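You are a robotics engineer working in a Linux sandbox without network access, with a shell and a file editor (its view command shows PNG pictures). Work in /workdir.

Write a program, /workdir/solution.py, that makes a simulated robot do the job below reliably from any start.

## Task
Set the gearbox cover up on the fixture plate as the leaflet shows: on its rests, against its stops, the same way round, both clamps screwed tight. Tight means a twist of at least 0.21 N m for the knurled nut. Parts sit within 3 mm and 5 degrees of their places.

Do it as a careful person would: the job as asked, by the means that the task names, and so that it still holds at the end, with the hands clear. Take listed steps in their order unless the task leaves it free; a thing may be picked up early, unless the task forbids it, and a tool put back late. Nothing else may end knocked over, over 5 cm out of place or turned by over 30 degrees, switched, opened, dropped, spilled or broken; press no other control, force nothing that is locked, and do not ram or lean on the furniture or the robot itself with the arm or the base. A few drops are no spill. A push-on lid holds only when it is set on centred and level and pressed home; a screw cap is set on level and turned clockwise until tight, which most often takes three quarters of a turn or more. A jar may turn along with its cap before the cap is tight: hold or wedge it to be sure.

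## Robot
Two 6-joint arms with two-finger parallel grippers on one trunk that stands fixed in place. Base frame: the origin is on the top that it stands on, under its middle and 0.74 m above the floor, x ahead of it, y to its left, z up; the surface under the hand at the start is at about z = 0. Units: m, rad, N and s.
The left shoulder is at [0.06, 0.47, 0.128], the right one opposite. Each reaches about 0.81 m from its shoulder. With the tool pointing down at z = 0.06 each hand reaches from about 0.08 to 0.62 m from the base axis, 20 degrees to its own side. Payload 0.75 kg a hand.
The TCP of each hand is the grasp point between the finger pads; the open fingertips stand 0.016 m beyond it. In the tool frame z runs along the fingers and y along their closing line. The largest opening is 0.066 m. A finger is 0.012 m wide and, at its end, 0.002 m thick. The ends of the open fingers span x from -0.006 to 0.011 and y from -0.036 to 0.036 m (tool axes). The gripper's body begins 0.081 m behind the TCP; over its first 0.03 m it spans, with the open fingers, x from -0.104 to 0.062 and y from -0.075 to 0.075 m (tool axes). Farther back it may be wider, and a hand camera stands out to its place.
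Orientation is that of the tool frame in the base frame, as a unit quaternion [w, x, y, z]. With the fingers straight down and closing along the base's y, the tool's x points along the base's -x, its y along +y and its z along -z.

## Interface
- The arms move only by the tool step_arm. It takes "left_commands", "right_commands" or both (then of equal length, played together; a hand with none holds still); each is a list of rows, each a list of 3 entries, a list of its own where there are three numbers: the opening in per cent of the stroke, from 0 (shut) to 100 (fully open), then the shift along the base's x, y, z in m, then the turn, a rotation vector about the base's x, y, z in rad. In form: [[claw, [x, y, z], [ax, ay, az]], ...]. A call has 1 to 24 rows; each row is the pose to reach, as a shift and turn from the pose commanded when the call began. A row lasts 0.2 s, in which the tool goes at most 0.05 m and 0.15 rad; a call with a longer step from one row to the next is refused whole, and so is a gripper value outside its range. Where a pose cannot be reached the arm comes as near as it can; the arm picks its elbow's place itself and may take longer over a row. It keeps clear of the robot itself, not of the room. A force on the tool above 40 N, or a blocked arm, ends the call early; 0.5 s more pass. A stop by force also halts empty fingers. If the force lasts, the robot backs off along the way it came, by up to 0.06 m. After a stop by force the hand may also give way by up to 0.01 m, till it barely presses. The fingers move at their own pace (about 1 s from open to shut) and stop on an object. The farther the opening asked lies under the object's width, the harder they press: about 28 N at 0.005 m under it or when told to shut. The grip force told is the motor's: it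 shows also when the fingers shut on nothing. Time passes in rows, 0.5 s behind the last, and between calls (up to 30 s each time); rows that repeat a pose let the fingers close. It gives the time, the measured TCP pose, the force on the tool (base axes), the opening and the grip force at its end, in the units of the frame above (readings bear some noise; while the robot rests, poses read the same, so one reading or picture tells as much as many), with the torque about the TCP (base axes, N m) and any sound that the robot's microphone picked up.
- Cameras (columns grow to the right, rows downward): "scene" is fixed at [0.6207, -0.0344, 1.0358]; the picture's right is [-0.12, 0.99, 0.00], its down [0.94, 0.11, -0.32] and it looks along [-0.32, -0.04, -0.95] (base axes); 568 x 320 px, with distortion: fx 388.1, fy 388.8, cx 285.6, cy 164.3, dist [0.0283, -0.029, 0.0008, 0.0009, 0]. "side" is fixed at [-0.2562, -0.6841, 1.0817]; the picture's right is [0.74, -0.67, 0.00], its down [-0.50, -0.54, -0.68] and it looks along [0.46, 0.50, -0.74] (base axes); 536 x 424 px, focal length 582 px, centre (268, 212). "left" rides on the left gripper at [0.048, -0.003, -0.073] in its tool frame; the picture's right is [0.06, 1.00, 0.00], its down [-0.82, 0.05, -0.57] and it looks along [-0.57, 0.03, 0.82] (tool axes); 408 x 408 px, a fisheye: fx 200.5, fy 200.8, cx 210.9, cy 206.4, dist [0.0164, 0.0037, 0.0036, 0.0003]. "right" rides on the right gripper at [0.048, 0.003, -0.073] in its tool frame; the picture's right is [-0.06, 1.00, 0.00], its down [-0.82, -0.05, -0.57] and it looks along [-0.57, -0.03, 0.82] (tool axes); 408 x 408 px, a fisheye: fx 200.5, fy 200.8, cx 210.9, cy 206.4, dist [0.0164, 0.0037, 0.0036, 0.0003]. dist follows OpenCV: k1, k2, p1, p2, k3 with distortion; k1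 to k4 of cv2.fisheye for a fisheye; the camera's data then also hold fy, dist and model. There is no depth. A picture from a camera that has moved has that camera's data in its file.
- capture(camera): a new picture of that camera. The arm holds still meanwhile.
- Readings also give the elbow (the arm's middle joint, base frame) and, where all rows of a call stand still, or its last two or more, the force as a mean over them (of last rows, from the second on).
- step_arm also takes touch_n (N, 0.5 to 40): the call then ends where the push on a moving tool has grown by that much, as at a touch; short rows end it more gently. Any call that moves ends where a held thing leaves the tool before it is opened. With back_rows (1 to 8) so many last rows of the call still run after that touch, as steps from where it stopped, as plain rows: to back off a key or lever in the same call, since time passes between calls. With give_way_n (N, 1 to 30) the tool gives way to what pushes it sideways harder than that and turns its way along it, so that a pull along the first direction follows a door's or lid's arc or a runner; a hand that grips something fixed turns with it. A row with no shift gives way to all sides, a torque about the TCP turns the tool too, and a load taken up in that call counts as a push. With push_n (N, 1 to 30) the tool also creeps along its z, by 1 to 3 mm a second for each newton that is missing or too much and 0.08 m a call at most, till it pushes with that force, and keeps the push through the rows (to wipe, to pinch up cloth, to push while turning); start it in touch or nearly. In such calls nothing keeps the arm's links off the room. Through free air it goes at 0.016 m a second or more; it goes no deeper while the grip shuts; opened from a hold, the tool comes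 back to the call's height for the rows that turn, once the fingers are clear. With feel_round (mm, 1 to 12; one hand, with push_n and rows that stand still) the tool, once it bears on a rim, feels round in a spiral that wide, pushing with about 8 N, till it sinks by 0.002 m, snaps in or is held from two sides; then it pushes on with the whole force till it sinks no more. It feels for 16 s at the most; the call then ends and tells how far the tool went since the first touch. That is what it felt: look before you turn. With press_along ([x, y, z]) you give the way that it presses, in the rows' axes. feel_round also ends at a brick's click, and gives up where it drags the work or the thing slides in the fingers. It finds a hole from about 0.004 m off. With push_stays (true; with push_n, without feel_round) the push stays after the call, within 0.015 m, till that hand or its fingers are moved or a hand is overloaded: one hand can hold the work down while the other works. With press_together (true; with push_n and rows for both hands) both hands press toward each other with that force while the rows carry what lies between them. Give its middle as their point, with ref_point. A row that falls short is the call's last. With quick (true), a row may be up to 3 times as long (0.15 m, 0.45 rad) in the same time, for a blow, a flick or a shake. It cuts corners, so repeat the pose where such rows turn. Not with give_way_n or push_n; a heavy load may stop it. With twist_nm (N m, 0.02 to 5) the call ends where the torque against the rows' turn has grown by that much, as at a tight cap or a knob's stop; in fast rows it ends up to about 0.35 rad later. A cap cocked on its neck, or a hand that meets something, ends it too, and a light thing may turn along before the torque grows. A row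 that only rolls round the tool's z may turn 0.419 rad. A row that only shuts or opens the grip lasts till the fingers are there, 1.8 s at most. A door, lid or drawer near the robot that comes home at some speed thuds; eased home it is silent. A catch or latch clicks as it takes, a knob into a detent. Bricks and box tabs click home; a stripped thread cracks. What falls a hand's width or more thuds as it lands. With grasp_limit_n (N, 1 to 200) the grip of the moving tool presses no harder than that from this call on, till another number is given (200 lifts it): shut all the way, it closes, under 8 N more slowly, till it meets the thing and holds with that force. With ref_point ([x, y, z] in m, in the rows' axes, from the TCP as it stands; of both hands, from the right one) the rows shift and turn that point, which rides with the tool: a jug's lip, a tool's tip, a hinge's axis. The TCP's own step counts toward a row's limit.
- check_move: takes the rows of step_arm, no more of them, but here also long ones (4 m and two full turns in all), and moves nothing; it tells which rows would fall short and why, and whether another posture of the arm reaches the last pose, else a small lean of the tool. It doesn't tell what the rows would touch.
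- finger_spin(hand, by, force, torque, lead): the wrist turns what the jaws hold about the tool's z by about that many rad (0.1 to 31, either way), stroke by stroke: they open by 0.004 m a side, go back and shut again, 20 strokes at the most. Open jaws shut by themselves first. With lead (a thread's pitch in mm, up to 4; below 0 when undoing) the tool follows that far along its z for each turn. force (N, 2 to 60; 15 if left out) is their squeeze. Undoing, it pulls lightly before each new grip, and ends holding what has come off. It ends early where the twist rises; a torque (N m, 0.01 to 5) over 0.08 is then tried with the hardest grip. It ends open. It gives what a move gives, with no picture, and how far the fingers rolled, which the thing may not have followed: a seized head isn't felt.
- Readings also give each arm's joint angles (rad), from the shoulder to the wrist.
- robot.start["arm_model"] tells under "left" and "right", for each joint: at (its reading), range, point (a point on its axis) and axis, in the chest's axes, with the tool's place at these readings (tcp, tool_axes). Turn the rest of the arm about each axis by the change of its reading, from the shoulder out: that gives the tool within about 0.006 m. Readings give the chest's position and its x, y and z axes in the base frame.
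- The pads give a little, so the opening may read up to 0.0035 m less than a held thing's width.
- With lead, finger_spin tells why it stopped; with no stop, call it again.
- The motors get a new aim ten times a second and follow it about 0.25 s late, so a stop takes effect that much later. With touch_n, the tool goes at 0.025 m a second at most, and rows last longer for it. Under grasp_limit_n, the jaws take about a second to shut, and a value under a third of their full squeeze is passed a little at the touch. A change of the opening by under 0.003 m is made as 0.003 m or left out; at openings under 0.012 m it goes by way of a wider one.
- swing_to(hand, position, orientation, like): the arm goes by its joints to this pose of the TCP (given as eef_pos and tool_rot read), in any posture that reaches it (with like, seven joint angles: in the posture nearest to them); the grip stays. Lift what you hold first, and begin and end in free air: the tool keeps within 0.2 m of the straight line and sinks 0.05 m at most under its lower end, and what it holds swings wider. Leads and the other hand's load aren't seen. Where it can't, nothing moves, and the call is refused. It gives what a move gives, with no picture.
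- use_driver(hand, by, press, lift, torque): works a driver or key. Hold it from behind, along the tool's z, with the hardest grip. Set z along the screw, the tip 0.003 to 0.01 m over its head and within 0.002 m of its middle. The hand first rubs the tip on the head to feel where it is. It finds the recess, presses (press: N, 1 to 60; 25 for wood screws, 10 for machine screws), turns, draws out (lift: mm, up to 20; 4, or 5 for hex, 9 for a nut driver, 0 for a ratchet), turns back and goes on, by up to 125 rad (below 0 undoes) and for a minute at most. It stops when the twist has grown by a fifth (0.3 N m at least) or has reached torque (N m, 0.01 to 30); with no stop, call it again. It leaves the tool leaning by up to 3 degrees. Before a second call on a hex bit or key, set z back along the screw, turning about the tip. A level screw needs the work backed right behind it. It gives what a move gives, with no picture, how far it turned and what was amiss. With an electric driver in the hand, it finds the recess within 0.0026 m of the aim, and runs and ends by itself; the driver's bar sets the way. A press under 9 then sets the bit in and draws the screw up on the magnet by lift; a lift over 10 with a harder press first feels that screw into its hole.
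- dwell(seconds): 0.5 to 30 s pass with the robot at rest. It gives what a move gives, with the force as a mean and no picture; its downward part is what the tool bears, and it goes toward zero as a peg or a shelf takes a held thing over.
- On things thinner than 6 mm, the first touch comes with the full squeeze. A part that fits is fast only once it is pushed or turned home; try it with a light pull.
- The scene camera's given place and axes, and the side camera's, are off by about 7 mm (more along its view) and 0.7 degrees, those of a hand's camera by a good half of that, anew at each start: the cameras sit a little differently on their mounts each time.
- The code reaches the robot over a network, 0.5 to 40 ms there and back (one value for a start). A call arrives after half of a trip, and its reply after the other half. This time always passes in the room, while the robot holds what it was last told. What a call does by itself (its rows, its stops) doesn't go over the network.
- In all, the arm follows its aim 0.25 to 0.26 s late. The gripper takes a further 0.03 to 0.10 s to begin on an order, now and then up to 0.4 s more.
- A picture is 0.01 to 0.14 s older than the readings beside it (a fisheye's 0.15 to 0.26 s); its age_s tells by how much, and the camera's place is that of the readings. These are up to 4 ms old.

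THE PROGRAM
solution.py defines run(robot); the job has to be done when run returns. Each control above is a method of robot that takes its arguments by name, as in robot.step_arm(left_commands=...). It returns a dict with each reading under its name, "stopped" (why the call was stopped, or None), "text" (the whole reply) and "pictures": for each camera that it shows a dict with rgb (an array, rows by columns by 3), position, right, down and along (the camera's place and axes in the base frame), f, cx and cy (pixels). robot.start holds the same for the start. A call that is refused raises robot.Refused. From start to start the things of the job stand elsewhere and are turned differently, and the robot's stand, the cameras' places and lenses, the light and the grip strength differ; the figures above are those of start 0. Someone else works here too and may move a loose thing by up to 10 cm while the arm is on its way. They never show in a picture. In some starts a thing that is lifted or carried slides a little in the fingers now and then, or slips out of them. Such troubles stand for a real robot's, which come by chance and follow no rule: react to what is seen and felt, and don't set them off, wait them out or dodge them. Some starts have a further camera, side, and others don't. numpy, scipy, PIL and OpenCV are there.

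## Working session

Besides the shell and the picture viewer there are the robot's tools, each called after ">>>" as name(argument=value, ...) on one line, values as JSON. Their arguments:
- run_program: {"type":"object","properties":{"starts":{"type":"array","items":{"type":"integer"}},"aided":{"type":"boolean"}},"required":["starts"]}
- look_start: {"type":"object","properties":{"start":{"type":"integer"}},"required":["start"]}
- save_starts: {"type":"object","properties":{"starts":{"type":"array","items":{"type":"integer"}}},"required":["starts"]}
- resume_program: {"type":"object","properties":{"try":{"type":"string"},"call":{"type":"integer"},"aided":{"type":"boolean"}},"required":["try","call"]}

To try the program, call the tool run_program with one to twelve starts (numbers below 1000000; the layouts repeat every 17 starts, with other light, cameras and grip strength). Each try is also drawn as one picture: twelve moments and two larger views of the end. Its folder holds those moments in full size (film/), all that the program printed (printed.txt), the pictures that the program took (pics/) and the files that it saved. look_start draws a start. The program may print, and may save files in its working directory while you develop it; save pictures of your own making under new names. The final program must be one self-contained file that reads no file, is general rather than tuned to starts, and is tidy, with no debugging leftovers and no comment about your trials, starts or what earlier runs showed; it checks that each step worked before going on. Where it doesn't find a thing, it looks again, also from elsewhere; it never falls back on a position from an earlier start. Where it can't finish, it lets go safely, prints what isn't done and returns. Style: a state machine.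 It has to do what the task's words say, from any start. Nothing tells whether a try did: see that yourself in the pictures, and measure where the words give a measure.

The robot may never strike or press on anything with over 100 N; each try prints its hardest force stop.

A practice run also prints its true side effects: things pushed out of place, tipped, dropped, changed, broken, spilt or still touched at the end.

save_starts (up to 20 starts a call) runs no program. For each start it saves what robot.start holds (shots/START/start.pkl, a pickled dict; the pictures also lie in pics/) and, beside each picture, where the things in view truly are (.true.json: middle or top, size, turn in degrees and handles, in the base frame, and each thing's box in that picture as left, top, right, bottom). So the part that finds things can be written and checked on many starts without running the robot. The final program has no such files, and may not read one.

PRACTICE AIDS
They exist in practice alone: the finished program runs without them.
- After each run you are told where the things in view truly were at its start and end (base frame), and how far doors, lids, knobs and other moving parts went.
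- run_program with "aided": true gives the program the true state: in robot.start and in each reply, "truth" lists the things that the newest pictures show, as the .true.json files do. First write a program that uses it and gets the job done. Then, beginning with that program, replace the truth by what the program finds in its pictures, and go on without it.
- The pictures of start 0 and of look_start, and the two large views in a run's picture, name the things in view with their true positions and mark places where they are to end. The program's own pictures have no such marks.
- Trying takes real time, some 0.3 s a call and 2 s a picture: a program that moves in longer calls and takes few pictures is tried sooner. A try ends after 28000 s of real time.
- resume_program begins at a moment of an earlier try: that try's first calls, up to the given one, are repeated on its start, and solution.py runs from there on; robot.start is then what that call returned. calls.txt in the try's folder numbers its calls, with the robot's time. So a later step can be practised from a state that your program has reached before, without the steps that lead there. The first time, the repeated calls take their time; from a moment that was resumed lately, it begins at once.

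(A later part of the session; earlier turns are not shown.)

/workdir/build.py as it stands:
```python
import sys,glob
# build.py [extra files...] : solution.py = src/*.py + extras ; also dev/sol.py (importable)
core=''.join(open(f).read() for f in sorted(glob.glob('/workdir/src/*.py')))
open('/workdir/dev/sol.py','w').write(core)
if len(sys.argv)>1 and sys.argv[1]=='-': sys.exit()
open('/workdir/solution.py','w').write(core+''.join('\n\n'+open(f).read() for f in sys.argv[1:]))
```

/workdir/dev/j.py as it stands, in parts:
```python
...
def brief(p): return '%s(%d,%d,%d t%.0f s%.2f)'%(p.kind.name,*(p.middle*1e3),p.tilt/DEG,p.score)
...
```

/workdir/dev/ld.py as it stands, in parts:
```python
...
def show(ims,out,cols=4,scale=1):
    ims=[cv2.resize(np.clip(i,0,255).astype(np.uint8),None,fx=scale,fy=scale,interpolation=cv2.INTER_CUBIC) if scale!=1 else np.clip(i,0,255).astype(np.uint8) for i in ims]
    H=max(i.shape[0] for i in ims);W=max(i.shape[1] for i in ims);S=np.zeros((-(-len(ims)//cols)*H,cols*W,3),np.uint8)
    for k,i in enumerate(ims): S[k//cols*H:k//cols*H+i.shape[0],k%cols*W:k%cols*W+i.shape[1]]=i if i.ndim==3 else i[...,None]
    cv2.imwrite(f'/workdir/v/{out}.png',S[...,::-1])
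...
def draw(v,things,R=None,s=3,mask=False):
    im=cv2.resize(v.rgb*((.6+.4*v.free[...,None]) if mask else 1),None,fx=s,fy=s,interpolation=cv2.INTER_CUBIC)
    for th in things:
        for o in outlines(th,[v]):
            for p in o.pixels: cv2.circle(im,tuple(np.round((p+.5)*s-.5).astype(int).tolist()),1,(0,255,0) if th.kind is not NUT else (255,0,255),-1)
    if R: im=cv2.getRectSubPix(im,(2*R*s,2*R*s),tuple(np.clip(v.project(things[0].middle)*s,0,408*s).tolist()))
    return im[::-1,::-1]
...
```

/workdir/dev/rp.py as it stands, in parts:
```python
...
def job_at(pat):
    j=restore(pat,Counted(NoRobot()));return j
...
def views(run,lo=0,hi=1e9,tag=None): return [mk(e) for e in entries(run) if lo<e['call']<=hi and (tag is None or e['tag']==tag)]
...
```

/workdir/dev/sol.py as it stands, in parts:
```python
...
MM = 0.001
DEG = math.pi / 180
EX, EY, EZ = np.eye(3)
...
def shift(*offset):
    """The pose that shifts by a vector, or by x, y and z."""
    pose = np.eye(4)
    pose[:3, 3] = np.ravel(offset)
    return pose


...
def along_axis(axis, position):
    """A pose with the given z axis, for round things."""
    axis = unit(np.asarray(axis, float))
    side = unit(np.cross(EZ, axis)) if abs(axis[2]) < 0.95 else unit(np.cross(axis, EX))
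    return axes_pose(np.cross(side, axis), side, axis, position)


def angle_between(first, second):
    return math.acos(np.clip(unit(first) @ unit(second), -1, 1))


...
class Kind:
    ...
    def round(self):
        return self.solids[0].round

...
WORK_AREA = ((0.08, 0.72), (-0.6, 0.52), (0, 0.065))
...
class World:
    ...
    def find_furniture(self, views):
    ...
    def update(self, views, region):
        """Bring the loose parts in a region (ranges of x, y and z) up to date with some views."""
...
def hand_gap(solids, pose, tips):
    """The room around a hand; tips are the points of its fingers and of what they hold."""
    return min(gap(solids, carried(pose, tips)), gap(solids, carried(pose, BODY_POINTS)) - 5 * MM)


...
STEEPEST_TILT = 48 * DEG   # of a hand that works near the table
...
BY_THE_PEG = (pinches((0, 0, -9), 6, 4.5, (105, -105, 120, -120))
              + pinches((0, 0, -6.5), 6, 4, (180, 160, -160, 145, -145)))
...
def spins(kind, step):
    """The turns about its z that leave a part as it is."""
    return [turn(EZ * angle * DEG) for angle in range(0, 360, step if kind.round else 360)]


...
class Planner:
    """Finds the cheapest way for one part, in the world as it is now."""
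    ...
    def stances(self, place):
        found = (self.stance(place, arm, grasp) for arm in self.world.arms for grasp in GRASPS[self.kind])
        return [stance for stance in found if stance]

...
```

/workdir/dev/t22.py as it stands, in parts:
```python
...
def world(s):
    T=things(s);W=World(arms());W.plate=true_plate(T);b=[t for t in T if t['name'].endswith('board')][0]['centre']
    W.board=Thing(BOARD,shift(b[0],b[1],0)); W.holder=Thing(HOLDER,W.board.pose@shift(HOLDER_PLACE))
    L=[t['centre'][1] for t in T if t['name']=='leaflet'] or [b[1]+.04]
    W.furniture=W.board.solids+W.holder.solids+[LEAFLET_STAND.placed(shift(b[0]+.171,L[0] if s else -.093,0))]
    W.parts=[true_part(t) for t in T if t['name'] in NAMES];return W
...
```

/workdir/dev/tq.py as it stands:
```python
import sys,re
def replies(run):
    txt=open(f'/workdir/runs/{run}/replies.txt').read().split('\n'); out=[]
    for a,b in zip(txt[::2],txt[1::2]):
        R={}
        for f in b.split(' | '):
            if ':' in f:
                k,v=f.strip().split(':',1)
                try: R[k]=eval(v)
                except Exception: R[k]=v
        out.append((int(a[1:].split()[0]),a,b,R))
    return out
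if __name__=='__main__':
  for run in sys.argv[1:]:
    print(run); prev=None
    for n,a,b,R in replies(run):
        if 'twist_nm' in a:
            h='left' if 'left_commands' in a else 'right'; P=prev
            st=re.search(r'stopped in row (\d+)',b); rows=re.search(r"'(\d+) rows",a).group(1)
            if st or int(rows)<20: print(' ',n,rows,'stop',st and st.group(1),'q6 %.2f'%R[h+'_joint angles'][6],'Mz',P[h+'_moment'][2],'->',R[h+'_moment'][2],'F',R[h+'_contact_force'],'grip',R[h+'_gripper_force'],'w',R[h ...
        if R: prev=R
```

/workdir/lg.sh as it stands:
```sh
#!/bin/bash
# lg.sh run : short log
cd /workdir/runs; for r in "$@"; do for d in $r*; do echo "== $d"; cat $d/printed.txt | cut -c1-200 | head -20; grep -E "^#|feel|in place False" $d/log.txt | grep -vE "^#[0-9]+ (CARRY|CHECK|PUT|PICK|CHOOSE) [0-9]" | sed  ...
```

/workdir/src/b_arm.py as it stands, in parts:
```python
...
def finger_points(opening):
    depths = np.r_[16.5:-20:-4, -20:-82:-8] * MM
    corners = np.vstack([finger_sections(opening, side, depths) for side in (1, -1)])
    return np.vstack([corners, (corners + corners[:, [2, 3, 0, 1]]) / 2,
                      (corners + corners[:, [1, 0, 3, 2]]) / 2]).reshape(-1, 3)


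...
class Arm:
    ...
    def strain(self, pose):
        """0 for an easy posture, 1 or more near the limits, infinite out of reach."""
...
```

```bash
cd /workdir && cat src/f_match.py
```

```text
# ----------------------------------------------------------------------------------------------
# Finding things: their edges, drawn into several views, are matched with the edges seen there
# ----------------------------------------------------------------------------------------------

SIGHT_STEPS = np.array([1, 2.5, 5, 8, 12, 17, 24, 32, 44])[:, None, None] * MM
# How far a thing may well be from where it is supposed: along the base's axes, and about them.
LYING = np.r_[20 * MM, 20 * MM, 2 * MM, [10 * DEG] * 3]
STANDING = np.r_[20 * MM, 20 * MM, 0.8 * MM, 0.02 * DEG, 0.02 * DEG, 30 * DEG]
SETTLED = np.r_[3 * MM, 3 * MM, MM, DEG, DEG, 3 * DEG]
NEARBY = np.r_[2 * MM, 2 * MM, 0.5 * MM, 1.5 * DEG, 1.5 * DEG, 1.5 * DEG]


class Outline:
    """The edges of a thing as a view would show them."""

    def __init__(self, thing, view):
        kind, self.view = thing.kind, view
        eye = carried(inv(thing.pose), view.pose[:3, 3])
        points, tangents = map(np.vstack, zip(*(solid.edges(eye, kind.spacing) for solid in kind.solids + kind.marks)))
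        sharp = np.ones(len(points), bool)   # ribs tell a direction, but no place
        if kind.knurled:
            ribs = kind.solids[0].wall(eye, 3 * MM)
            points, tangents = np.vstack([points, ribs]), np.vstack([tangents, 0 * ribs + EZ])
            sharp = np.r_[sharp, np.zeros(len(ribs), bool)]
        sight = points + SIGHT_STEPS * unit(eye - points)
        bare = np.min([solid.distance(sight).min(0) for solid in kind.solids], axis=0) > -0.3 * MM
        points, tangents = carried(thing.pose, points[bare]), tangents[bare] @ thing.pose[:3, :3].T
        shown = view.shows(points)
        self.share = shown.mean()
        points, tangents, self.sharp = points[shown], tangents[shown], sharp[bare][shown]
        self.pixels = view.project(points)
        # How the pixels move with a shift of the thing, and with a turn about its middle.
        self.slide = (view.project(points[:, None] + MM * np.eye(3)) - self.pixels[:, None]) / MM
        self.normals = unit((tangents[:, None] @ self.slide)[:, 0, ::-1] * [1, -1])
        push = (self.slide @ self.normals[..., None])[..., 0]
        self.slopes = np.hstack([push, np.cross(points - thing.middle, push)])

    def support(self, shifts):
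        """For each shift of the thing, the sum over the points of how clearly an edge runs there."""
        xx, xy, yy = np.moveaxis(sample(self.view.edges, self.pixels + np.tensordot(shifts, self.slide, (1, 1))), -1, 0)
        x, y = self.normals.T
        return (((xx - yy) * (x * x - y * y) + 4 * xy * x * y) / (xx + yy + 0.025 ** 2)).sum(1)

    def offsets(self, reach):
        """How far along its normal the nearest clear edge lies from each point, and its weight."""
        steps = np.arange(-4.5, 4.6, 0.5)
        tones = sample(self.view.tone, self.pixels[:, None] + steps[:, None] * self.normals[:, None])
        change = norm(tones[:, 3:] - tones[:, :-3], axis=2) / sample(self.view.level, self.pixels)[:, None]
        steps = steps[:-3] + 0.75
        before, peak, after = change[:, :-2], change[:, 1:-1], change[:, 2:]
        merit = ((peak >= before) & (peak >= after)) * peak / (peak + 0.1) * np.exp(-0.5 * (steps[1:-1] / reach) ** 2)
        best = np.arange(len(merit)), merit.argmax(1)
        fraction = (after - before)[best] / (2 * (2 * peak - before - after)[best] + 1e-6)
        weights = merit[best] ** 2 * self.sharp * min(1.0, 25 / (self.sharp.sum() + 1e-6))
        return steps[1:-1][best[1]] + 0.5 * np.clip(fraction, -0.5, 0.5), weights


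def outlines(thing, views):
    near = [view for view in views if unit(thing.middle - view.pose[:3, 3]) @ view.pose[:3, 2] > 0.1]
    return [outline for outline in (Outline(thing, view) for view in near) if len(outline.pixels) >= 8]


def edge_scores(lines, shifts):
    return sum(line.support(shifts) for line in lines) / sum(len(line.pixels) / line.share ** 0.5 for line in lines)


def colour_share(thing, views):
    """How much of the main body has its kind's colour."""
    body = thing.solids[0]
    points = carried(body.pose, np.array(list(itertools.product((-0.55, 0, 0.55), repeat=3))) * body.half)
    found = np.concatenate([sample(view.colours[thing.kind.colour], view.project(points))[view.shows(points)]
                            for view in views])
    return found.mean() if len(found) else 0.0


def refined(thing, views, freedom, axes=np.eye(3)):
    """Draw a thing onto the nearest edges. Freedom says how far it may well be off along and about the axes."""
    start, kind, score = thing.pose @ shift(thing.kind.middle), thing.kind, 0.0
    both = np.kron(np.eye(2), axes)
    stiffness = both / freedom ** 2 @ both.T
    if kind.round:
        stiffness[3:, 3:] += np.outer(start[:3, 2], start[:3, 2]) / DEG ** 2
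    pose = start
    for reach in (2.5, 2, 1.5, 1.2, 1, 1):
        lines = outlines(Thing(kind, pose @ shift(-kind.middle)), views)
        if not lines:
            return Thing(kind, thing.pose)
        offsets, weights = map(np.concatenate, zip(*(line.offsets(reach) for line in lines)))
        slopes, gone, step = np.vstack([line.slopes for line in lines]), difference(start, pose), np.zeros(6)
        for _ in range(3):
            trust = slopes.T * weights / (1 + ((offsets - slopes @ step) / (0.6 * reach)) ** 2)
            step = np.linalg.solve(trust @ slopes + stiffness, trust @ offsets - stiffness @ gone)
        pose, score = displaced(pose, step), edge_scores(lines, step[None, :3])[0]
    thing = Thing(kind, pose @ shift(-kind.middle))
    thing.score = score * min(1.0, 0.3 + 2 * colour_share(thing, views))
    return thing


def matches(kind, poses, views, radius, step, keep=5):
    """The best fits of a thing to views, starting from poses that may be off by a radius on the level."""
    shifts = grid((-radius, radius + 1e-6), (-radius, radius + 1e-6), step).reshape(-1, 3)
    rough = []
    for pose in poses:
        lines = outlines(Thing(kind, pose), views)
        if lines:
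            scores = edge_scores(lines, shifts)
            rough.append(Thing(kind, shift(shifts[scores.argmax()]) @ pose, scores.max()))
    rough.sort(key=lambda thing: -thing.score)
    return [refined(thing, views, STANDING if abs(thing.pose[2, 2]) > 0.999 else LYING) for thing in rough[:keep]]


def attitudes(kind):
    """The ways in which a part may lie."""
    def all_round(count, *tilts):
        return [turn(EZ * 2 * math.pi * k / count) @ turn(tilt) for tilt in tilts for k in range(count)]

    if kind is COVER:
        return all_round(48, 0 * EY)
    if kind is CLAMP:
        return all_round(24, TOE_DOWN, 90 * DEG * EX, *np.outer((0, 90, -90, 180), DEG * EY))
    tilts = (36, 58, 90, 130) if kind is NUT else (72, 90, 108)
    return all_round(1, 0 * EY, 180 * DEG * EY) + all_round(16, *np.outer(tilts, DEG * EY))


def resting_pose(kind, attitude, place, floor):
    """A part in an attitude on a floor, with its middle over a place."""
    middle = carried(attitude, kind.middle)
    return shift(*place[:2] - middle[:2], floor - carried(attitude, kind.skin)[:, 2].min()) @ attitude


def resting_poses(kind, place, floors):
    return [resting_pose(kind, attitude, place, floor) for attitude in attitudes(kind) for floor in floors
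            if not (kind is CLAMP and attitude[2, 2] > 0.99 and floor < BOARD_TOP + MM)]


def sought(thing, views):
    """The best fit of a thing within a few millimetres of where it is supposed."""
    offsets = grid((-2.5 * MM, 3 * MM), (-2.5 * MM, 3 * MM), 2.5 * MM).reshape(-1, 3)
    fits = [refined(Thing(thing.kind, shift(offset) @ thing.pose), views, SETTLED) for offset in offsets]
    return max(fits, key=lambda fit: fit.score - 15 * norm(fit.middle - thing.middle))


def colour_map(views, colour, ground):
    """How much a level grid of points shows a colour, as a mean over the views that see them."""
    total, weight = np.zeros((2,) + ground.shape[:2], np.float32)
    for view in views:
        pixels, distance = view.project(ground), norm(ground - view.pose[:3, 3], axis=2)
        trust = sample(view.free, pixels) * (distance < 0.42) * (0.25 / distance) ** 3
        total += trust * sample(view.colours[colour], pixels)
        weight += trust
    return total / (weight + 0.3)


def footprint_kernels(kind, spacing):
    """Filters that answer to a part's main body seen from above, against its surroundings."""
    body = Solid(np.eye(4), kind.solids[0].half, kind.round)
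    reach = math.ceil((norm(body.half) + 9 * MM) / spacing) * spacing
    cells = grid((-reach, reach + 1e-6), (-reach, reach + 1e-6), spacing)
    for attitude in attitudes(kind):
        if attitude[2, 2] > -0.01 and attitude[0, 1] <= 0:
            off = np.min([body.placed(attitude).distance(cells + z * MM * EZ) for z in (-6, -3, 0, 3, 6)], axis=0)
            inside, around = off < -MM, (off > 2 * MM) & (off < 9 * MM)
            yield (inside / inside.sum() - around / around.sum()).astype(np.float32)


def colour_spots(kind, views, region):
    """Places where the views agree on a patch of a part's colour and shape, each with its clearness."""
    ground, kernels = grid(*region[:2], 2 * MM), list(footprint_kernels(kind, 2 * MM))
    heights = np.arange(10 * MM, region[2][1], 12 * MM)
    maps = [colour_map(views, kind.colour, ground + height * EZ) for height in heights]
    layers = [np.max([cv2.filter2D(shown, -1, kernel) for kernel in kernels], axis=0) for shown in maps]
    best, span = np.max(layers, axis=0), 2 * round(max(kind.solids[0].half) / (2.5 * MM)) + 1
    peaks = (best == cv2.dilate(best, np.ones((span, span)))) & (best > 0.15)
    spots = ground[peaks] + heights[np.argmax(layers, axis=0)[peaks], None] * EZ
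    return sorted(zip(spots, best[peaks]), key=lambda entry: -entry[1])
```

```bash
cd /workdir && cat dev/rp.py; cat dev/t52.py; grep -n "SURVEY" runs/027_start4[2467]/log.txt | cut -c1-70 | head; dmesg 2>/dev/null | tail -3; cat /sys/fs/cgroup/memory.max /sys/fs/cgroup/memory.peak /sys/fs/cgroup/memory.events 2>/dev/null
```

```text
# offline replay helpers for Job runs
import sol,glob,pickle,os,time
exec(open('/workdir/dev/base.py').read(),sol.__dict__)
from sol import *
from ld import FA,entries,show,draw
class NoRobot:
    start=None;Refused=Exception
def last(s): return os.path.basename(sorted(glob.glob(f'/workdir/runs/*_start{s}'))[-1])
def job_at(pat):
    j=restore(pat,Counted(NoRobot()));return j
def mk(e):
    a=FA(e['arm'],e['nominal'],e['offset'],e['mount'],e['width'],e['foot']);a.cast=e['cast']
    a.joints=e['joints'] if 'joints' in e else a.nominal_joints(picture_pose(e['pic'])@inv(e['nominal'])); a.opening=e.get('opening',a.opening)
    v=View(dict(e['pic'],rgb=cv2.imdecode(np.frombuffer(e['png'],np.uint8),1)),a);v.truth=e['truth'];v.tag=e['tag'];v.call=e['call'];v.arm=a
    return v
def views(run,lo=0,hi=1e9,tag=None): return [mk(e) for e in entries(run) if lo<e['call']<=hi and (tag is None or e['tag']==tag)]
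def brief(p): return '%s(%d,%d,%d t%.0f s%.2f)'%(p.kind.name,*(p.middle*1e3),p.tilt/DEG,p.score)
from ds import *
import sys
# whole survey update against truth
for run in sys.argv[2:]:
    for n,(c,j,es,truth) in enumerate(episodes(run,'SURVEY',int(sys.argv[1]))):
        V=[mk(e) for e in es]; w=j.world; t0=time.time()
        w.update(V,WHOLE_TABLE if j.lost else WORK_AREA)
        fit=[centre(p) for p in w.fitted]
        miss=[(k.name,mm(p),t) for k,p,t in truth if not any(q.kind is k and norm(centre(q)-p)<.012 for q in w.parts)]
        ghost=[brief(q) for q in w.loose if not any(q.kind is k and norm(centre(q)-p)<.012 for k,p,t in truth)]
        low=[brief(q) for q in w.loose if q.score<.5 and brief(q) not in ghost]
        print(run[2:],c,'%.0fs'%(time.time()-t0),'MISS' if miss else '',*miss,'GHOST' if ghost else '',*ghost,'low' if low else '',*low,flush=True)
runs/027_start42/log.txt:4:#50 SURVEY 51s cpu t=197 cover(473,190,20 t
runs/027_start44/log.txt:4:#49 SURVEY 49s cpu t=206 cover(466,142,21 t
runs/027_start46/log.txt:4:#49 SURVEY 57s cpu t=201 cover(469,134,21 t
runs/027_start47/log.txt:4:#58 SURVEY 53s cpu t=215 cover(425,138,20 t
```

```bash
cd /workdir && cat dev/ds.py | head -70
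```

```text
# dataset of surveys / inspections
from rp import *
def cps(run): return sorted((int(os.path.basename(f).split('_')[1]),os.path.basename(f)[8:-4],f.split('runs/')[1]) for f in sorted(glob.glob(f'/workdir/runs/{run}/cp_*.pkl'),key=os.path.getmtime))
def episodes(run,state,most=99):
    C=[(int(os.path.basename(f).split('_')[1]),os.path.basename(f)[8:-4],f.split('runs/')[1]) for f in sorted(glob.glob(f'/workdir/runs/{run}/cp_*.pkl'))]
    E=entries(run); n=0
    for k,(c,name,f) in enumerate(C):
        if name!=state: continue
        later=[x for x in C if x[0]>c]
        if not later: continue
        es=[e for e in E if c<e['call']<=later[0][0] and e['tag']==state]
        if not es: continue
        j=job_at(f); a=job_at(later[0][2]); w=j.world
        if not hasattr(w,'anchor'): w.anchor=w.plate
        if not hasattr(j,'lost'): j.lost=False
        if w.board is None: w.board,w.holder,w.furniture,w.anchor=a.world.board,a.world.holder,a.world.furniture,w.plate
        if w.board is None or not hasattr(j,'frame'): continue
        T={}
        for e in es:
            for t in e['truth']:
                if t['name'] in NAMES: T[(t['name'],)+tuple(np.round(np.array(t['centre'])/.006))]=t
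        truth=[]
        for t in T.values():
            p=carried(j.frame,t['centre'])
            if not any(k_ is NAMES[t['name']] and norm(p-q)<.006 for k_,q,_ in truth): truth.append((NAMES[t['name']],p,t['tilt']))
        yield c,j,es,truth
        n+=1
        if n>=most: return
def allruns(*pats): return [os.path.basename(r) for p in pats for r in sorted(glob.glob(f'/workdir/runs/{p}_start*'),key=lambda r:int(r.split('start')[1]))]
```

```bash
cd /workdir && python build.py - && cd dev && sed -n 5,5p ../runs/027_start42/log.txt | cut -c1-60; cat > t60.py <<'E'
from ds import *
import resource,sys
rss=lambda:resource.getrusage(0).ru_maxrss//1024
print('base',rss())
j=job_at('027_start43/cp_0050_SURVEY.pkl'); V=views('027_start43',50); print(len(V),rss())
t=time.time()
j.world.find_furniture(V); print('furn',rss(),time.time()-t)
j.world.update(V,WORK_AREA); print('update',rss(),time.time()-t, *map(brief,j.world.loose))
E
python t60.py
```

```text
#95 CHOOSE 3s cpu t=197 rest at C3 <- rest(459,298,29 t0 s0.
base 92
18 253
furn 380 2.118605136871338
update 454 29.73215937614441 cover(472,192,21 t0 s0.74) clamp(433,-228,58 t0 s0.79) clamp(434,-308,58 t0 s0.76) stop(322,223,38 t0 s0.87) stop(479,-58,38 t0 s0.80) stop(432,322,26 t0 s0.72) rest(475,285,30 t0 s0.73) rest(604,254,9 t59 s0.68) rest(335,153,20 t91 s0.43) nut(359,-305,21 t0 s0.76) nut(394,-398,14 t57 s0.50)
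```

```bash
cd /workdir && W=170 ./lg.sh 027_start16 | awk '!/cannot follow/ || n++<2' | grep -v "RECOVER SETBACK" | head -70
```

```text
== 027_start16
HAND_OVER: the left arm cannot follow a planned way
RECOVER: the left arm cannot follow a planned way
#0 CALIBRATE t=116 [1.7, -0.8, 0.0, 0.0, 0.0, 0.6]
#53 SURVEY t=204 cover(423,143,20 t0 s0.73) clamp(384,-276,58 t0 s0.75) clamp(384,-356,58 t0 s0.74) stop(451,-124,38 t0 s0.79) stop(320,161,21 t88 s0.70) stop(368,173,21 
#95 INSPECT t=229 rest at C3 <- rest(299,246,29 t0 s0.81) L0>L0 site 0.7 err[1.3, 0.0, -0.0] t0/0
#125 INSPECT t=332 rest at C7 <- rest(270,102,30 t0 s0.65) R16>R16 site 1.7 err[65.6, -57.8, 0.2] t0/180
#135 INSPECT t=388 rest at C7 <- rest(446,246,29 t0 s0.82) L0>L0 stage[231.2, 12.1, 42.0] 2.1 err[1.0, -0.6, -0.2] t0/0
#197 INSPECT t=588 rest at D5 <- rest(205,159,20 t179 s0.73) L180>R0 site 2.5 err[1.4, 0.2, 0.4] t179/180
#213 HAND_OVER t=680 
#247 INSPECT t=754 stop at D2 <- stop(450,-125,37 t0 s0.81) R0>R0 site 0.0 err[-0.4, -0.3, -0.2] t0/0
#279 INSPECT t=856 stop at E3 <- stop(320,161,21 t88 s0.73) L105>R0 site 2.7 err[0.8, -0.2, -0.1] t88/90
#297 HAND_OVER t=975 
#329 INSPECT t=1054 stop at E7 <- stop(368,173,21 t88 s0.74) None err[1.3, -0.6, -0.7] t88/90
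#349 LAY_DOWN SETBACK t=1140 
#354 INSPECT t=1166 stop at E7 <- stop(201,92,21 t90 s0.76) L105>R0 site 2.6 err[1.2, 0.4, -0.0] t90/90
#368 HAND_OVER SETBACK t=1218 
```

```bash
cd /workdir && W=170 ./lg.sh 027_start50 | head -60
```

```text
== 027_start50
LAY_DOWN: the left arm was stopped: stopped in row 11 (left hand): the held thing left the tool; the commanded pose is now the measured one
CHOOSE: no rest is in sight
CHOOSE: no rest is in sight
INSPECT: the rest is not where it seemed to be
CHOOSE: no rest is in sight
CHOOSE: no rest is in sight
INSPECT: the rest is not where it seemed to be
CHOOSE: no rest is in sight
#0 CALIBRATE t=117 [1.8, 0.1, 0.0, 0.0, 0.0, 0.5]
#53 SURVEY t=207 cover(423,144,20 t0 s0.75) clamp(384,-356,58 t0 s0.79) clamp(383,-276,57 t0 s0.73) stop(319,161,20 t91 s0.73) stop(450,-124,38 t0 s0.74) stop(368,174,21 
#96 INSPECT t=231 rest at C3 <- rest(298,247,29 t0 s0.75) L0>L0 site 0.7 err[-71.0, 45.4, 4.8] t0/90
#104 INSPECT t=275 rest at C3 <- rest(446,247,30 t0 s0.79) L0>L0 site 0.7 err[0.8, 0.3, 0.3] t0/0
#134 INSPECT t=392 rest at C7 <- rest(270,102,30 t0 s0.67) R16>R16 site 1.6 err[0.4, 0.1, 0.5] t0/0
#170 INSPECT t=503 rest at D5 <- rest(366,205,20 t86 s0.59) None err[0.5, 0.9, -0.1] t86/90
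#186 LAY_DOWN SETBACK t=582 
#187 RECOVER t=595 
#193 SURVEY t=685 cover(422,144,20 t0 s0.75) clamp(385,-356,58 t0 s0.86) clamp(384,-275,57 t0 s0.77) stop(451,-124,38 t0 s0.74) stop(319,162,22 t91 s0.70) stop(368,173,21
#234 INSPECT t=740 rest at D5 <- rest(204,379,9 t71 s0.32) None 
#243 CHOOSE SETBACK t=740 rest at D5 <- rest(204,379,9 t71 s0.32) None
#243 RECOVER t=766 
#247 SURVEY t=958 cover(422,144,20 t0 s0.85) clamp(384,-356,58 t0 s0.82) clamp(383,-276,58 t0 s0.81) stop(450,-124,38 t0 s0.78) stop(368,174,22 t88 s0.72) stop(320,162,22
#317 INSPECT t=1019 rest at D5 <- rest(202,421,9 t110 s0.33) L120>R0 site 2.6 
#328 CHOOSE SETBACK t=1019 rest at D5 <- rest(202,421,9 t110 s0.33) L120>R0 site 2.6
#328 RECOVER t=1053 
#334 SURVEY t=1212 cover(422,144,20 t0 s0.72) clamp(384,-276,58 t0 s0.80) clamp(384,-356,58 t0 s0.74) stop(450,-125,38 t0 s0.79) stop(368,174,22 t89 s0.74) stop(320,162,2
#399 INSPECT SETBACK t=1276 rest at D5 <- rest(205,423,6 t89 s0.33) L105>R0 site 3.1 
#410 RECOVER t=1306 
#417 SURVEY t=1472 cover(422,144,20 t0 s0.71) clamp(384,-276,58 t0 s0.84) clamp(384,-356,58 t0 s0.79) stop(450,-125,38 t0 s0.82) stop(320,162,21 t89 s0.76) stop(368,174,2
#484 INSPECT t=1529 rest at D5 <- rest(204,381,7 t94 s0.34) L105>R0 site 2.6 
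#494 CHOOSE SETBACK t=1529 rest at D5 <- rest(204,381,7 t94 s0.34) L105>R0 site 2.6
#494 RECOVER t=1548 
#498 SURVEY t=1702 cover(422,144,21 t0 s0.75) clamp(384,-277,58 t0 s0.76) clamp(384,-356,58 t0 s0.58) stop(450,-125,38 t0 s0.73) stop(320,162,21 t88 s0.71) stop(368,174,2
#564 INSPECT t=1761 rest at D5 <- rest(206,420,9 t68 s0.38) L30>L30 site 4.5 
#574 CHOOSE SETBACK t=1761 rest at D5 <- rest(206,420,9 t68 s0.38) L30>L30 site 4.5
#574 RECOVER t=1784 
#578 SURVEY t=1942 cover(423,144,20 t0 s0.76) clamp(384,-276,58 t0 s0.70) clamp(384,-356,58 t0 s0.66) stop(368,174,22 t87 s0.71) stop(450,-124,38 t0 s0.73) stop(319,162,2
#645 INSPECT SETBACK t=2003 rest at D5 <- rest(201,423,17 t0 s0.37) L16>L16 site 1.8 
#655 RECOVER t=2029 
#661 SURVEY t=2186 cover(422,144,21 t0 s0.75) clamp(384,-276,58 t0 s0.79) clamp(385,-356,58 t0 s0.75) stop(319,162,22 t92 s0.75) stop(368,174,22 t88 s0.67) stop(451,-125,
#727 INSPECT t=2241 rest at D5 <- rest(204,382,8 t72 s0.30) None 
#736 CHOOSE SETBACK t=2241 rest at D5 <- rest(204,382,8 t72 s0.30) None
```

```bash
cd /workdir && cat dev/rr.py dev/t56.py dev/t30.py; cd dev; python rr.py 027_start50 180 190 left | cut -c1-220; grep -n -A12 "^#354" ../runs/027_start16/log.txt | cut -c1-150 | head -30
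```

```text
from tq import *
import sys
run,lo,hi,h=sys.argv[1],int(sys.argv[2]),int(sys.argv[3]),sys.argv[4]
for n,a,b,R in replies(run):
    if lo<=n<=hi and R: print(n,re.sub(r"[{}']|_commands|step_arm","",a[len(str(n))+2:])[:75],'|',[round(x*1e3,1) for x in R[h+'_eef_pos']],'F',R[h+'_contact_force'],'w',R[h+'_width'],R.get('sound',''),re.search('stopped in[^;]*',b).group(0)[:70] if 'stopped in' in b else '')
from ds import *
import sys
# t56 run call... : views of the INSPECT/PICK at those calls with the believed part drawn
run=sys.argv[1]; ims=[]
for c0 in map(int,sys.argv[2:]):
    j=job_at(f'{run}/cp_{c0:04d}_PICK.pkl'); p=j.part; V=[v for v in views(run,c0-8,c0+4) if v.tag in('INSPECT','PICK')][-4:]
    print(c0,brief(p),p.pose[:3,2],'tool',mm(j.way.take.tool[:3,3]),j.way.take.tool[:3,2],'cost %.1f'%j.way.take.cost,[(mm(carried(j.frame,t['centre'])),t['yaw']) for t in V[-1].truth if NAMES.get(t['name']) is p.kind and norm(t['centre']-p.middle)<.03])
    ims+=[draw(v,[p],50,4) for v in V]
show(ims,'a',4)
from rp import *
import sys
run=sys.argv[1]; lo,hi=int(sys.argv[2]),int(sys.argv[3]); kind=sys.argv[4]
V=views(run,lo,hi)
for v in V:
    print(v.call,v.tag,v.arm.name,mm(v.tool[:3,3]),[(mm(t['centre']),t['tilt']) for t in v.truth if kind in t['name']])
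show([v.rgb[::-1,::-1] for v in V[-8:]],'a',4)
181  left: 3 rows claw 45 to [2.3, -3.3, 10.3, -1.0, -1.1, -0.2] | [367.8, 199.1, 62.1] F [-3.2, 2.4, -1.6] w 0.0296  
182  left: 2 rows claw 45 to [-3.5, 3.5, -18.0, 1.0, 1.0, 0.1] | [366.6, 200.2, 55.1] F [1.2, -1.1, 3.9] w 0.0296  
183  left: 5 rows claw 45 to [-0.0, 0.6, -22.3, 0.2, -0.0, 0.3] | [366.2, 201.1, 32.7] F [1.5, -1.6, 3.7] w 0.0296  
184  left: 3 rows claw 0 to [2.6, -2.6, 10.2, -1.0, -1.1, -0.3] | [366.2, 201.5, 32.3] F [0.2, 0.3, 0.5] w 0.0145  
186  left: 6 rows claw 0 to [1.1, -1.5, 35.9, -1.0, -1.0, -0.3] | [366.3, 200.7, 61.2] F [-0.1, 0.2, -5.6] w 0.0145  
187  left: 14 rows claw 0 to [-150.9, -106.9, -26.0, 2.6, 2.8, 0.4] | [236.0, 99.3, 85.2] F [-0.7, 1.9, 1.3] w 0.0  stopped in row 11 (left hand): the held thing left the tool
188 swing_to hand: left, position: [0.2375127220507626, 0.0974090797299822, 0.0 | [235.9, 99.2, 85.2] F [2.5, -3.1, -1.4] w 0.0  
189  left: 3 rows claw 48 to [-0.1, -0.1, 0.0, 0.0, 0.0, 0.0] | [235.9, 99.3, 85.4] F [-1.5, 0.7, -3.0] w 0.032  
190  left: 19 rows claw 48 to [-3.0, 257.7, 112.9, -2.7, -5.7, -1.1] | [235.9, 353.4, 204.7] F [5.9, -4.3, 3.4] w 0.032  
162:#354 CHOOSE 8s cpu t=1140 stop at E7 <- stop(202,91,20 t88 s0.43) L105>R0 site 2.7
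163:#354 INSPECT 12s cpu t=1166 stop at E7 <- stop(201,92,21 t90 s0.76) L105>R0 site 2.6 err[1.2, 0.4, -0.0] t90/90
164-    #362+1 grip left 20 -> 20.4 
165-    #363+1 settle [-0.2, -0.0, 0.4, 0.3, 0.1, -0.1]
166-    #364+1 settle [0.2, -0.5, 0.8, -0.1, -0.1, -0.2]
167-    #365+1 grip left 0 -> 4.4 
168-    #367 in hand [26.1, 0.1, 17.3] change [-0.2, 0.1, -0.0, 0.0, -0.0, -0.0] err[0.8, 0.1, -0.1] t90/90
169-#360 PICK 0s cpu t=1196 
170-#368 CARRY 7s cpu t=1196 stop at E7 <- stop(201,92,21 t90 s0.76) L105>R0 site 2.5
171-#368 HAND_OVER SETBACK 1s cpu t=1218 
172-#369 RECOVER SETBACK 0s cpu t=1218 
173-#369 RECOVER SETBACK 0s cpu t=1218 
174-#369 RECOVER SETBACK 0s cpu t=1218 
175-#369 RECOVER SETBACK 0s cpu t=1218 
```

View /workdir/runs/027_start50/film.png

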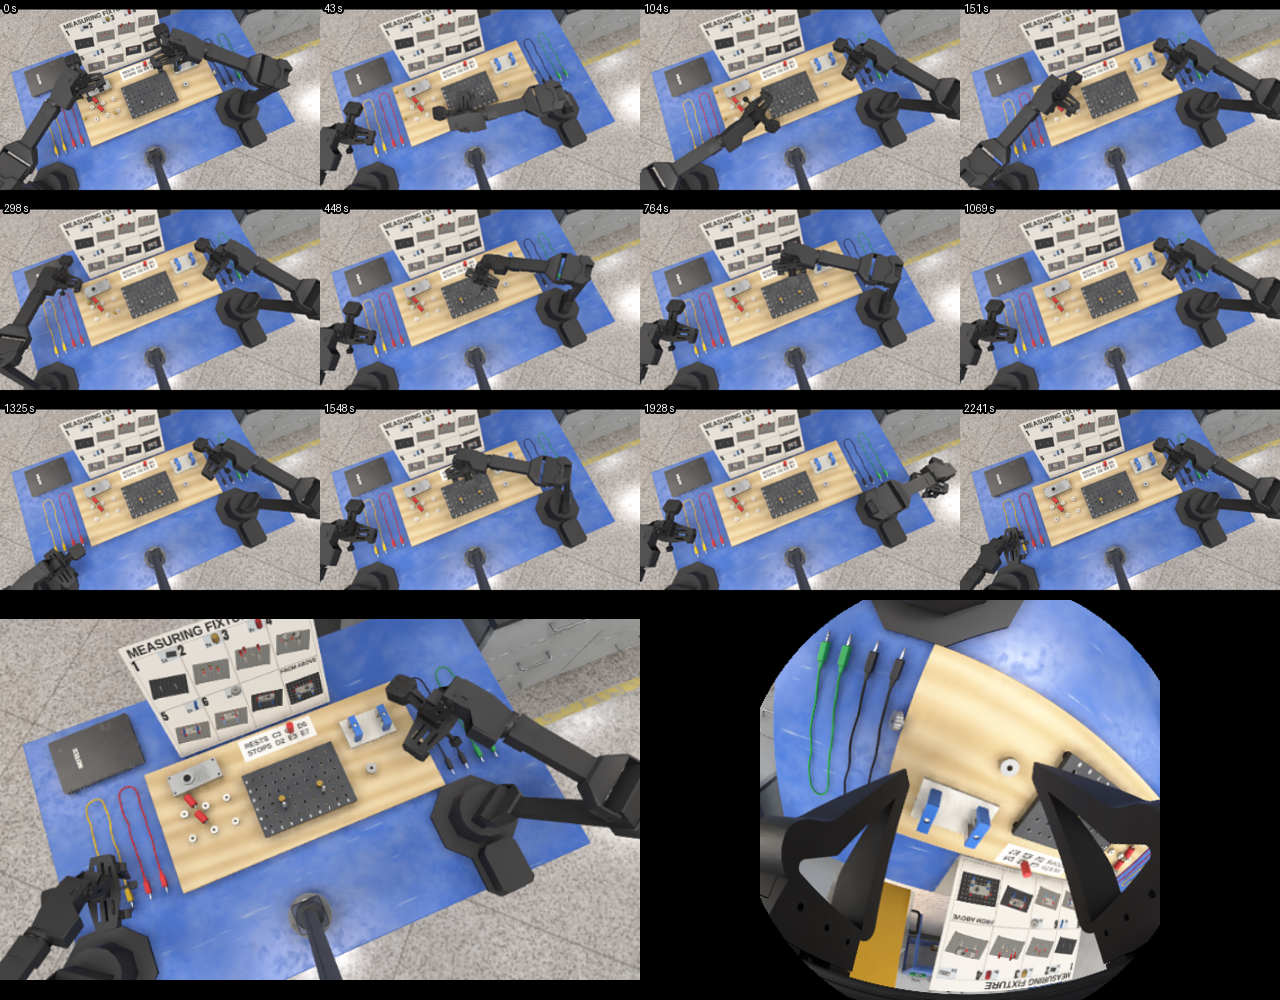

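```bash
cd /workdir/dev && ls ../runs/027_start50/cp_01[6-8]* ../runs/027_start16/cp_03[2-6]* | xargs -n1 basename | tr '\n' ' '; cat > t61.py <<'E'
from ds import *
import sys
ims=[]
for run,pat in (('027_start50','cp_017[1-9]_PICK'),('027_start16','cp_033*_PICK')):
    j=job_at(f'{run}/{pat}.pkl'); p=j.part; c0=sol.CALLS[0]
    P=Planner(j.world,p); print(run,brief(p),p.pose[:3,2])
    print(' stances',[(s.arm.name[0],round(s.grasp.slant/DEG),round(s.grasp.width*1e3),round(s.cost,1)) for s in P.stances(p)])
    for g in BY_THE_PEG[:4]:
        for arm in j.arms:
            pose=along_axis(p.pose[:3,2],p.pose[:3,3]); out=[]
            for spin in spins(p.kind,15):
                tool=pose@spin@g.pose; tilt=angle_between(tool[:3,2],-EZ)
                if tilt<STEEPEST_TILT:
                    tips=np.vstack([finger_points(g.width+.008),finger_points(g.width)])
                    out.append((round(tilt/DEG),round(tool[2,1],2),round(arm.strain(tool),1),round(1e3*hand_gap(P.solids,tool,tips),1),round(1e3*min(hand_gap(P.solids,shift(EZ*h*MM)@tool,tips) for h in (4,14,28)),1)))
            print('  ',arm.name[0],round(g.slant/DEG),[o for o in out if abs(o[1])<.3])
    V=[v for v in views(run,c0-8,c0+4) if v.tag in('INSPECT','PICK')][-4:]
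    ims+=[draw(v,j.world.loose,90,2) for v in V]
show(ims,'a',4)
E
sed -n 1,200p ld.py | grep -n "def draw" -A14; python t61.py
```

```text
cp_0327_CHECK.pkl cp_0329_CHOOSE.pkl cp_0329_INSPECT.pkl cp_0338_PICK.pkl cp_0349_CARRY.pkl cp_0349_LAY_DOWN.pkl cp_0354_CHOOSE.pkl cp_0354_INSPECT.pkl cp_0360_PICK.pkl cp_0368_CARRY.pkl cp_0368_HAND_OVER.pkl cp_0369_RECOVER.pkl cp_0168_CHECK.pkl cp_0170_CHOOSE.pkl cp_0170_INSPECT.pkl cp_0178_PICK.pkl cp_0186_CARRY.pkl cp_0186_LAY_DOWN.pkl cp_0187_RECOVER.pkl 41:def draw(v,things,R=None,s=3,mask=False):
42-    im=cv2.resize(v.rgb*((.6+.4*v.free[...,None]) if mask else 1),None,fx=s,fy=s,interpolation=cv2.INTER_CUBIC)
43-    for th in things:
44-        for o in outlines(th,[v]):
45-            for p in o.pixels: cv2.circle(im,tuple(np.round((p+.5)*s-.5).astype(int).tolist()),1,(0,255,0) if th.kind is not NUT else (255,0,255),-1)
46-    if R: im=cv2.getRectSubPix(im,(2*R*s,2*R*s),tuple(np.clip(v.project(things[0].middle)*s,0,408*s).tolist()))
47-    return im[::-1,::-1]
48-def views_of(r,CAL=None):
49-    V=[];E=entries(r);W=true_plate(cal(r)['truth']);cast={}
50-    for e in E:
51-        v=mkview(e,CAL and CAL[r])
52-        if e['arm'] not in cast and v.shows(W[:3,3]).all() and e['tag']=='cal' and find_plate(v):
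53-            p=carried(find_plate(v).pose,HOLES+[.009,0,0]);cast[e['arm']]=np.median(sample(v.tint,v.project(p))[v.shows(p)],0)
54-        V.append(v)
55-    for v in V: v.tint-=cast[v.arm.name]-v.arm.cast
027_start50 rest(366,205,20 t86 s0.59) [-0.88  0.46  0.07]
 stances [('l', 60, 16, np.float64(7.2)), ('l', 90, 16, np.float64(5.5)), ('l', 90, 16, np.float64(4.1))]
   l 105 [(19, np.float64(0.0), 2.2, np.float64(-3.2), np.float64(-2.6)), (24, np.float64(0.26), inf, np.float64(-5.0), np.float64(-2.6)), (24, np.float64(-0.26), 1.1, np.float64(-4.3), np.float64(-2.0))]
   r 105 [(19, np.float64(0.0), inf, np.float64(-3.2), np.float64(-2.6)), (24, np.float64(0.26), inf, np.float64(-5.0), np.float64(-2.6)), (24, np.float64(-0.26), inf, np.float64(-4.3), np.float64(-2.0))]
   l 105 [(24, np.float64(0.26), 0.0, np.float64(-3.9), np.float64(-1.5)), (19, np.float64(-0.0), 0.0, np.float64(-3.0), np.float64(-2.4)), (24, np.float64(-0.26), 0.0, np.float64(-4.6), np.float64(-2.0))]
   r 105 [(24, np.float64(0.26), inf, np.float64(-3.9), np.float64(-1.5)), (19, np.float64(-0.0), inf, np.float64(-3.0), np.float64(-2.4)), (24, np.float64(-0.26), inf, np.float64(-4.6), np.float64(-2.0))]
   l 120 [(34, np.float64(0.0), 2.2, np.float64(-5.8), np.float64(-3.6)), (37, np.float64(0.26), inf, np.float64(-6.5), np.float64(-5.6)), (37, np.float64(-0.26), 1.3, np.float64(-4.3), np.float64(-3.3))]
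   r 120 [(34, np.float64(0.0), inf, np.float64(-5.8), np.float64(-3.6)), (37, np.float64(0.26), inf, np.float64(-6.5), np.float64(-5.6)), (37, np.float64(-0.26), inf, np.float64(-4.3), np.float64(-3.3))]
   l 120 [(37, np.float64(0.26), 0.1, np.float64(-4.1), np.float64(-3.0)), (34, np.float64(-0.0), 0.0, np.float64(-9.0), np.float64(-7.1)), (37, np.float64(-0.26), 0.0, np.float64(-14.9), np.float64(-14.9))]
   r 120 [(37, np.float64(0.26), inf, np.float64(-4.1), np.float64(-3.0)), (34, np.float64(-0.0), inf, np.float64(-9.0), np.float64(-7.1)), (37, np.float64(-0.26), inf, np.float64(-14.9), np.float64(-14.9))]
027_start16 stop(368,173,21 t88 s0.74) [0.93 0.36 0.04]
 stances [('l', 60, 19, np.float64(0.8)), ('l', 60, 19, np.float64(1.1)), ('l', 90, 19, np.float64(0.0)), ('l', 90, 19, np.float64(0.1)), ('l', 120, 19, np.float64(1.3)), ('l', 120, 19, np.float64(1.0))]
   l 105 [(17, np.float64(0.0), 0.0, np.float64(-1.2), np.float64(0.7)), (23, np.float64(0.26), 0.0, np.float64(-1.3), np.float64(-0.4)), (23, np.float64(-0.26), 0.4, np.float64(0.4), np.float64(1.7))]
   r 105 [(17, np.float64(0.0), inf, np.float64(-1.2), np.float64(0.7)), (23, np.float64(0.26), inf, np.float64(-1.3), np.float64(-0.4)), (23, np.float64(-0.26), inf, np.float64(0.4), np.float64(1.7))]
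   l 105 [(23, np.float64(0.26), 0.4, np.float64(0.9), np.float64(2.4)), (17, np.float64(0.0), 0.0, np.float64(-0.9), np.float64(1.3)), (23, np.float64(-0.26), 0.0, np.float64(-1.1), np.float64(-0.1))]
   r 105 [(23, np.float64(0.26), inf, np.float64(0.9), np.float64(2.4)), (17, np.float64(0.0), inf, np.float64(-0.9), np.float64(1.3)), (23, np.float64(-0.26), inf, np.float64(-1.1), np.float64(-0.1))]
   l 120 [(32, np.float64(0.0), 0.0, np.float64(-1.2), np.float64(0.5)), (35, np.float64(0.26), 0.0, np.float64(-2.7), np.float64(-0.6)), (35, np.float64(-0.26), 0.2, np.float64(-0.5), np.float64(0.6))]
   r 120 [(32, np.float64(0.0), inf, np.float64(-1.2), np.float64(0.5)), (35, np.float64(0.26), 1.1, np.float64(-2.7), np.float64(-0.6)), (35, np.float64(-0.26), inf, np.float64(-0.5), np.float64(0.6))]
   l 120 [(35, np.float64(0.26), 0.2, np.float64(-0.0), np.float64(1.6)), (32, np.float64(0.0), 0.0, np.float64(-0.9), np.float64(1.0)), (35, np.float64(-0.26), 0.0, np.float64(-2.9), np.float64(-0.4))]
   r 120 [(35, np.float64(0.26), inf, np.float64(-0.0), np.float64(1.6)), (32, np.float64(0.0), inf, np.float64(-0.9), np.float64(1.0)), (35, np.float64(-0.26), 0.9, np.float64(-2.9), np.float64(-0.4))]
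```

View /workdir/v/a.png

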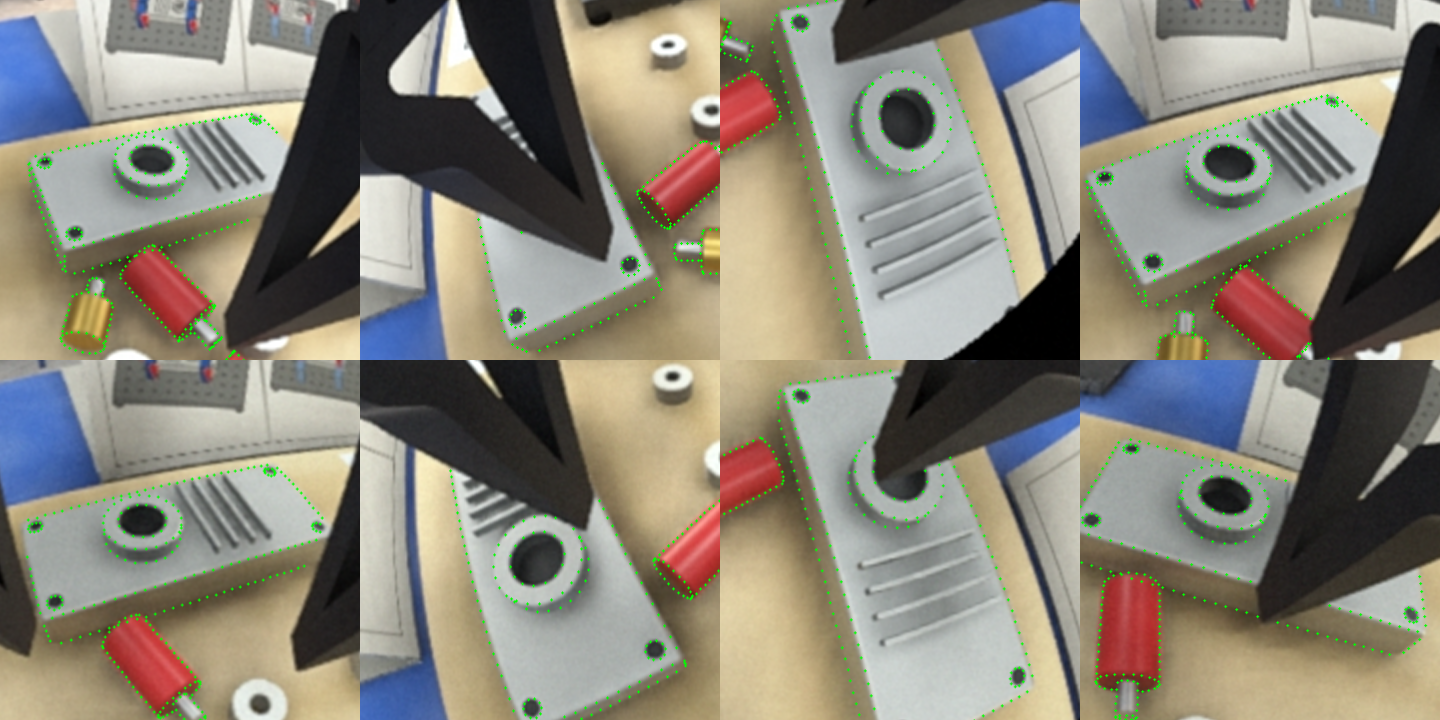

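```bash
cd /workdir/dev && cat tq.py | head -30; cat > t62.py <<'E'
from tq import *
import glob,os,re
for d in sorted(glob.glob('/workdir/runs/02[2-7]_*')):
    run=os.path.basename(d)
    if not os.path.exists(d+'/replies.txt'): continue
    L=list(replies(run)); out=[]
    picks=len(glob.glob(d+'/cp_*CARRY.pkl'))
    for k,(n,a,b,R) in enumerate(L):
        if 'held thing left' in b:
            h='left' if 'left hand' in b else 'right'
            prev=[x for x in L[:k] if x[3]][-1][3]
            st=[os.path.basename(f)[8:-4] for f in sorted(glob.glob(d+'/cp_*'),key=os.path.getmtime) if int(os.path.basename(f).split('_')[1])<n][-1]
            out.append((n,st,h[0],'w%.0f'%(prev[h+'_width']*1e3),[round(x*1e3) for x in prev[h+'_eef_pos']],[round(x*1e3) for x in R[h+'_eef_pos']]))
    if out: print(run,picks,*out)
print(len(glob.glob('/workdir/runs/02[2-7]_*')))
E
python t62.py
```

```text
import sys,re
def replies(run):
    txt=open(f'/workdir/runs/{run}/replies.txt').read().split('\n'); out=[]
    for a,b in zip(txt[::2],txt[1::2]):
        R={}
        for f in b.split(' | '):
            if ':' in f:
                k,v=f.strip().split(':',1)
                try: R[k]=eval(v)
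                except Exception: R[k]=v
        out.append((int(a[1:].split()[0]),a,b,R))
    return out
if __name__=='__main__':
  for run in sys.argv[1:]:
    print(run); prev=None
    for n,a,b,R in replies(run):
        if 'twist_nm' in a:
            h='left' if 'left_commands' in a else 'right'; P=prev
            st=re.search(r'stopped in row (\d+)',b); rows=re.search(r"'(\d+) rows",a).group(1)
            if st or int(rows)<20: print(' ',n,rows,'stop',st and st.group(1),'q6 %.2f'%R[h+'_joint angles'][6],'Mz',P[h+'_moment'][2],'->',R[h+'_moment'][2],'F',R[h+'_contact_force'],'grip',R[h+'_gripper_force'],'w',R[h+'_width'],'moved',[round(1e3*(x-y),1) for x,y in zip(R[h+'_eef_pos'],P[h+'_eef_pos'])],R.get('sound',''))
        if R: prev=R
024_start0 9 (396, 'HAND_OVER', 'l', 'w5', [279, 93, 61], [262, 19, 113])
024_start10 12 (391, 'PUT', 'r', 'w50', [340, -99, 59], [333, -99, 58])
024_start12 6 (171, 'PUT', 'l', 'w15', [440, 268, 51], [402, 150, 96])
026_start16 3 (100, 'PUT', 'l', 'w15', [447, 243, 67], [413, 127, 101])
026_start28 14 (586, 'PICK', 'r', 'w27', [298, -394, 34], [299, -394, 61])
027_start50 3 (187, 'LAY_DOWN', 'l', 'w14', [366, 201, 61], [236, 99, 85])
39
```

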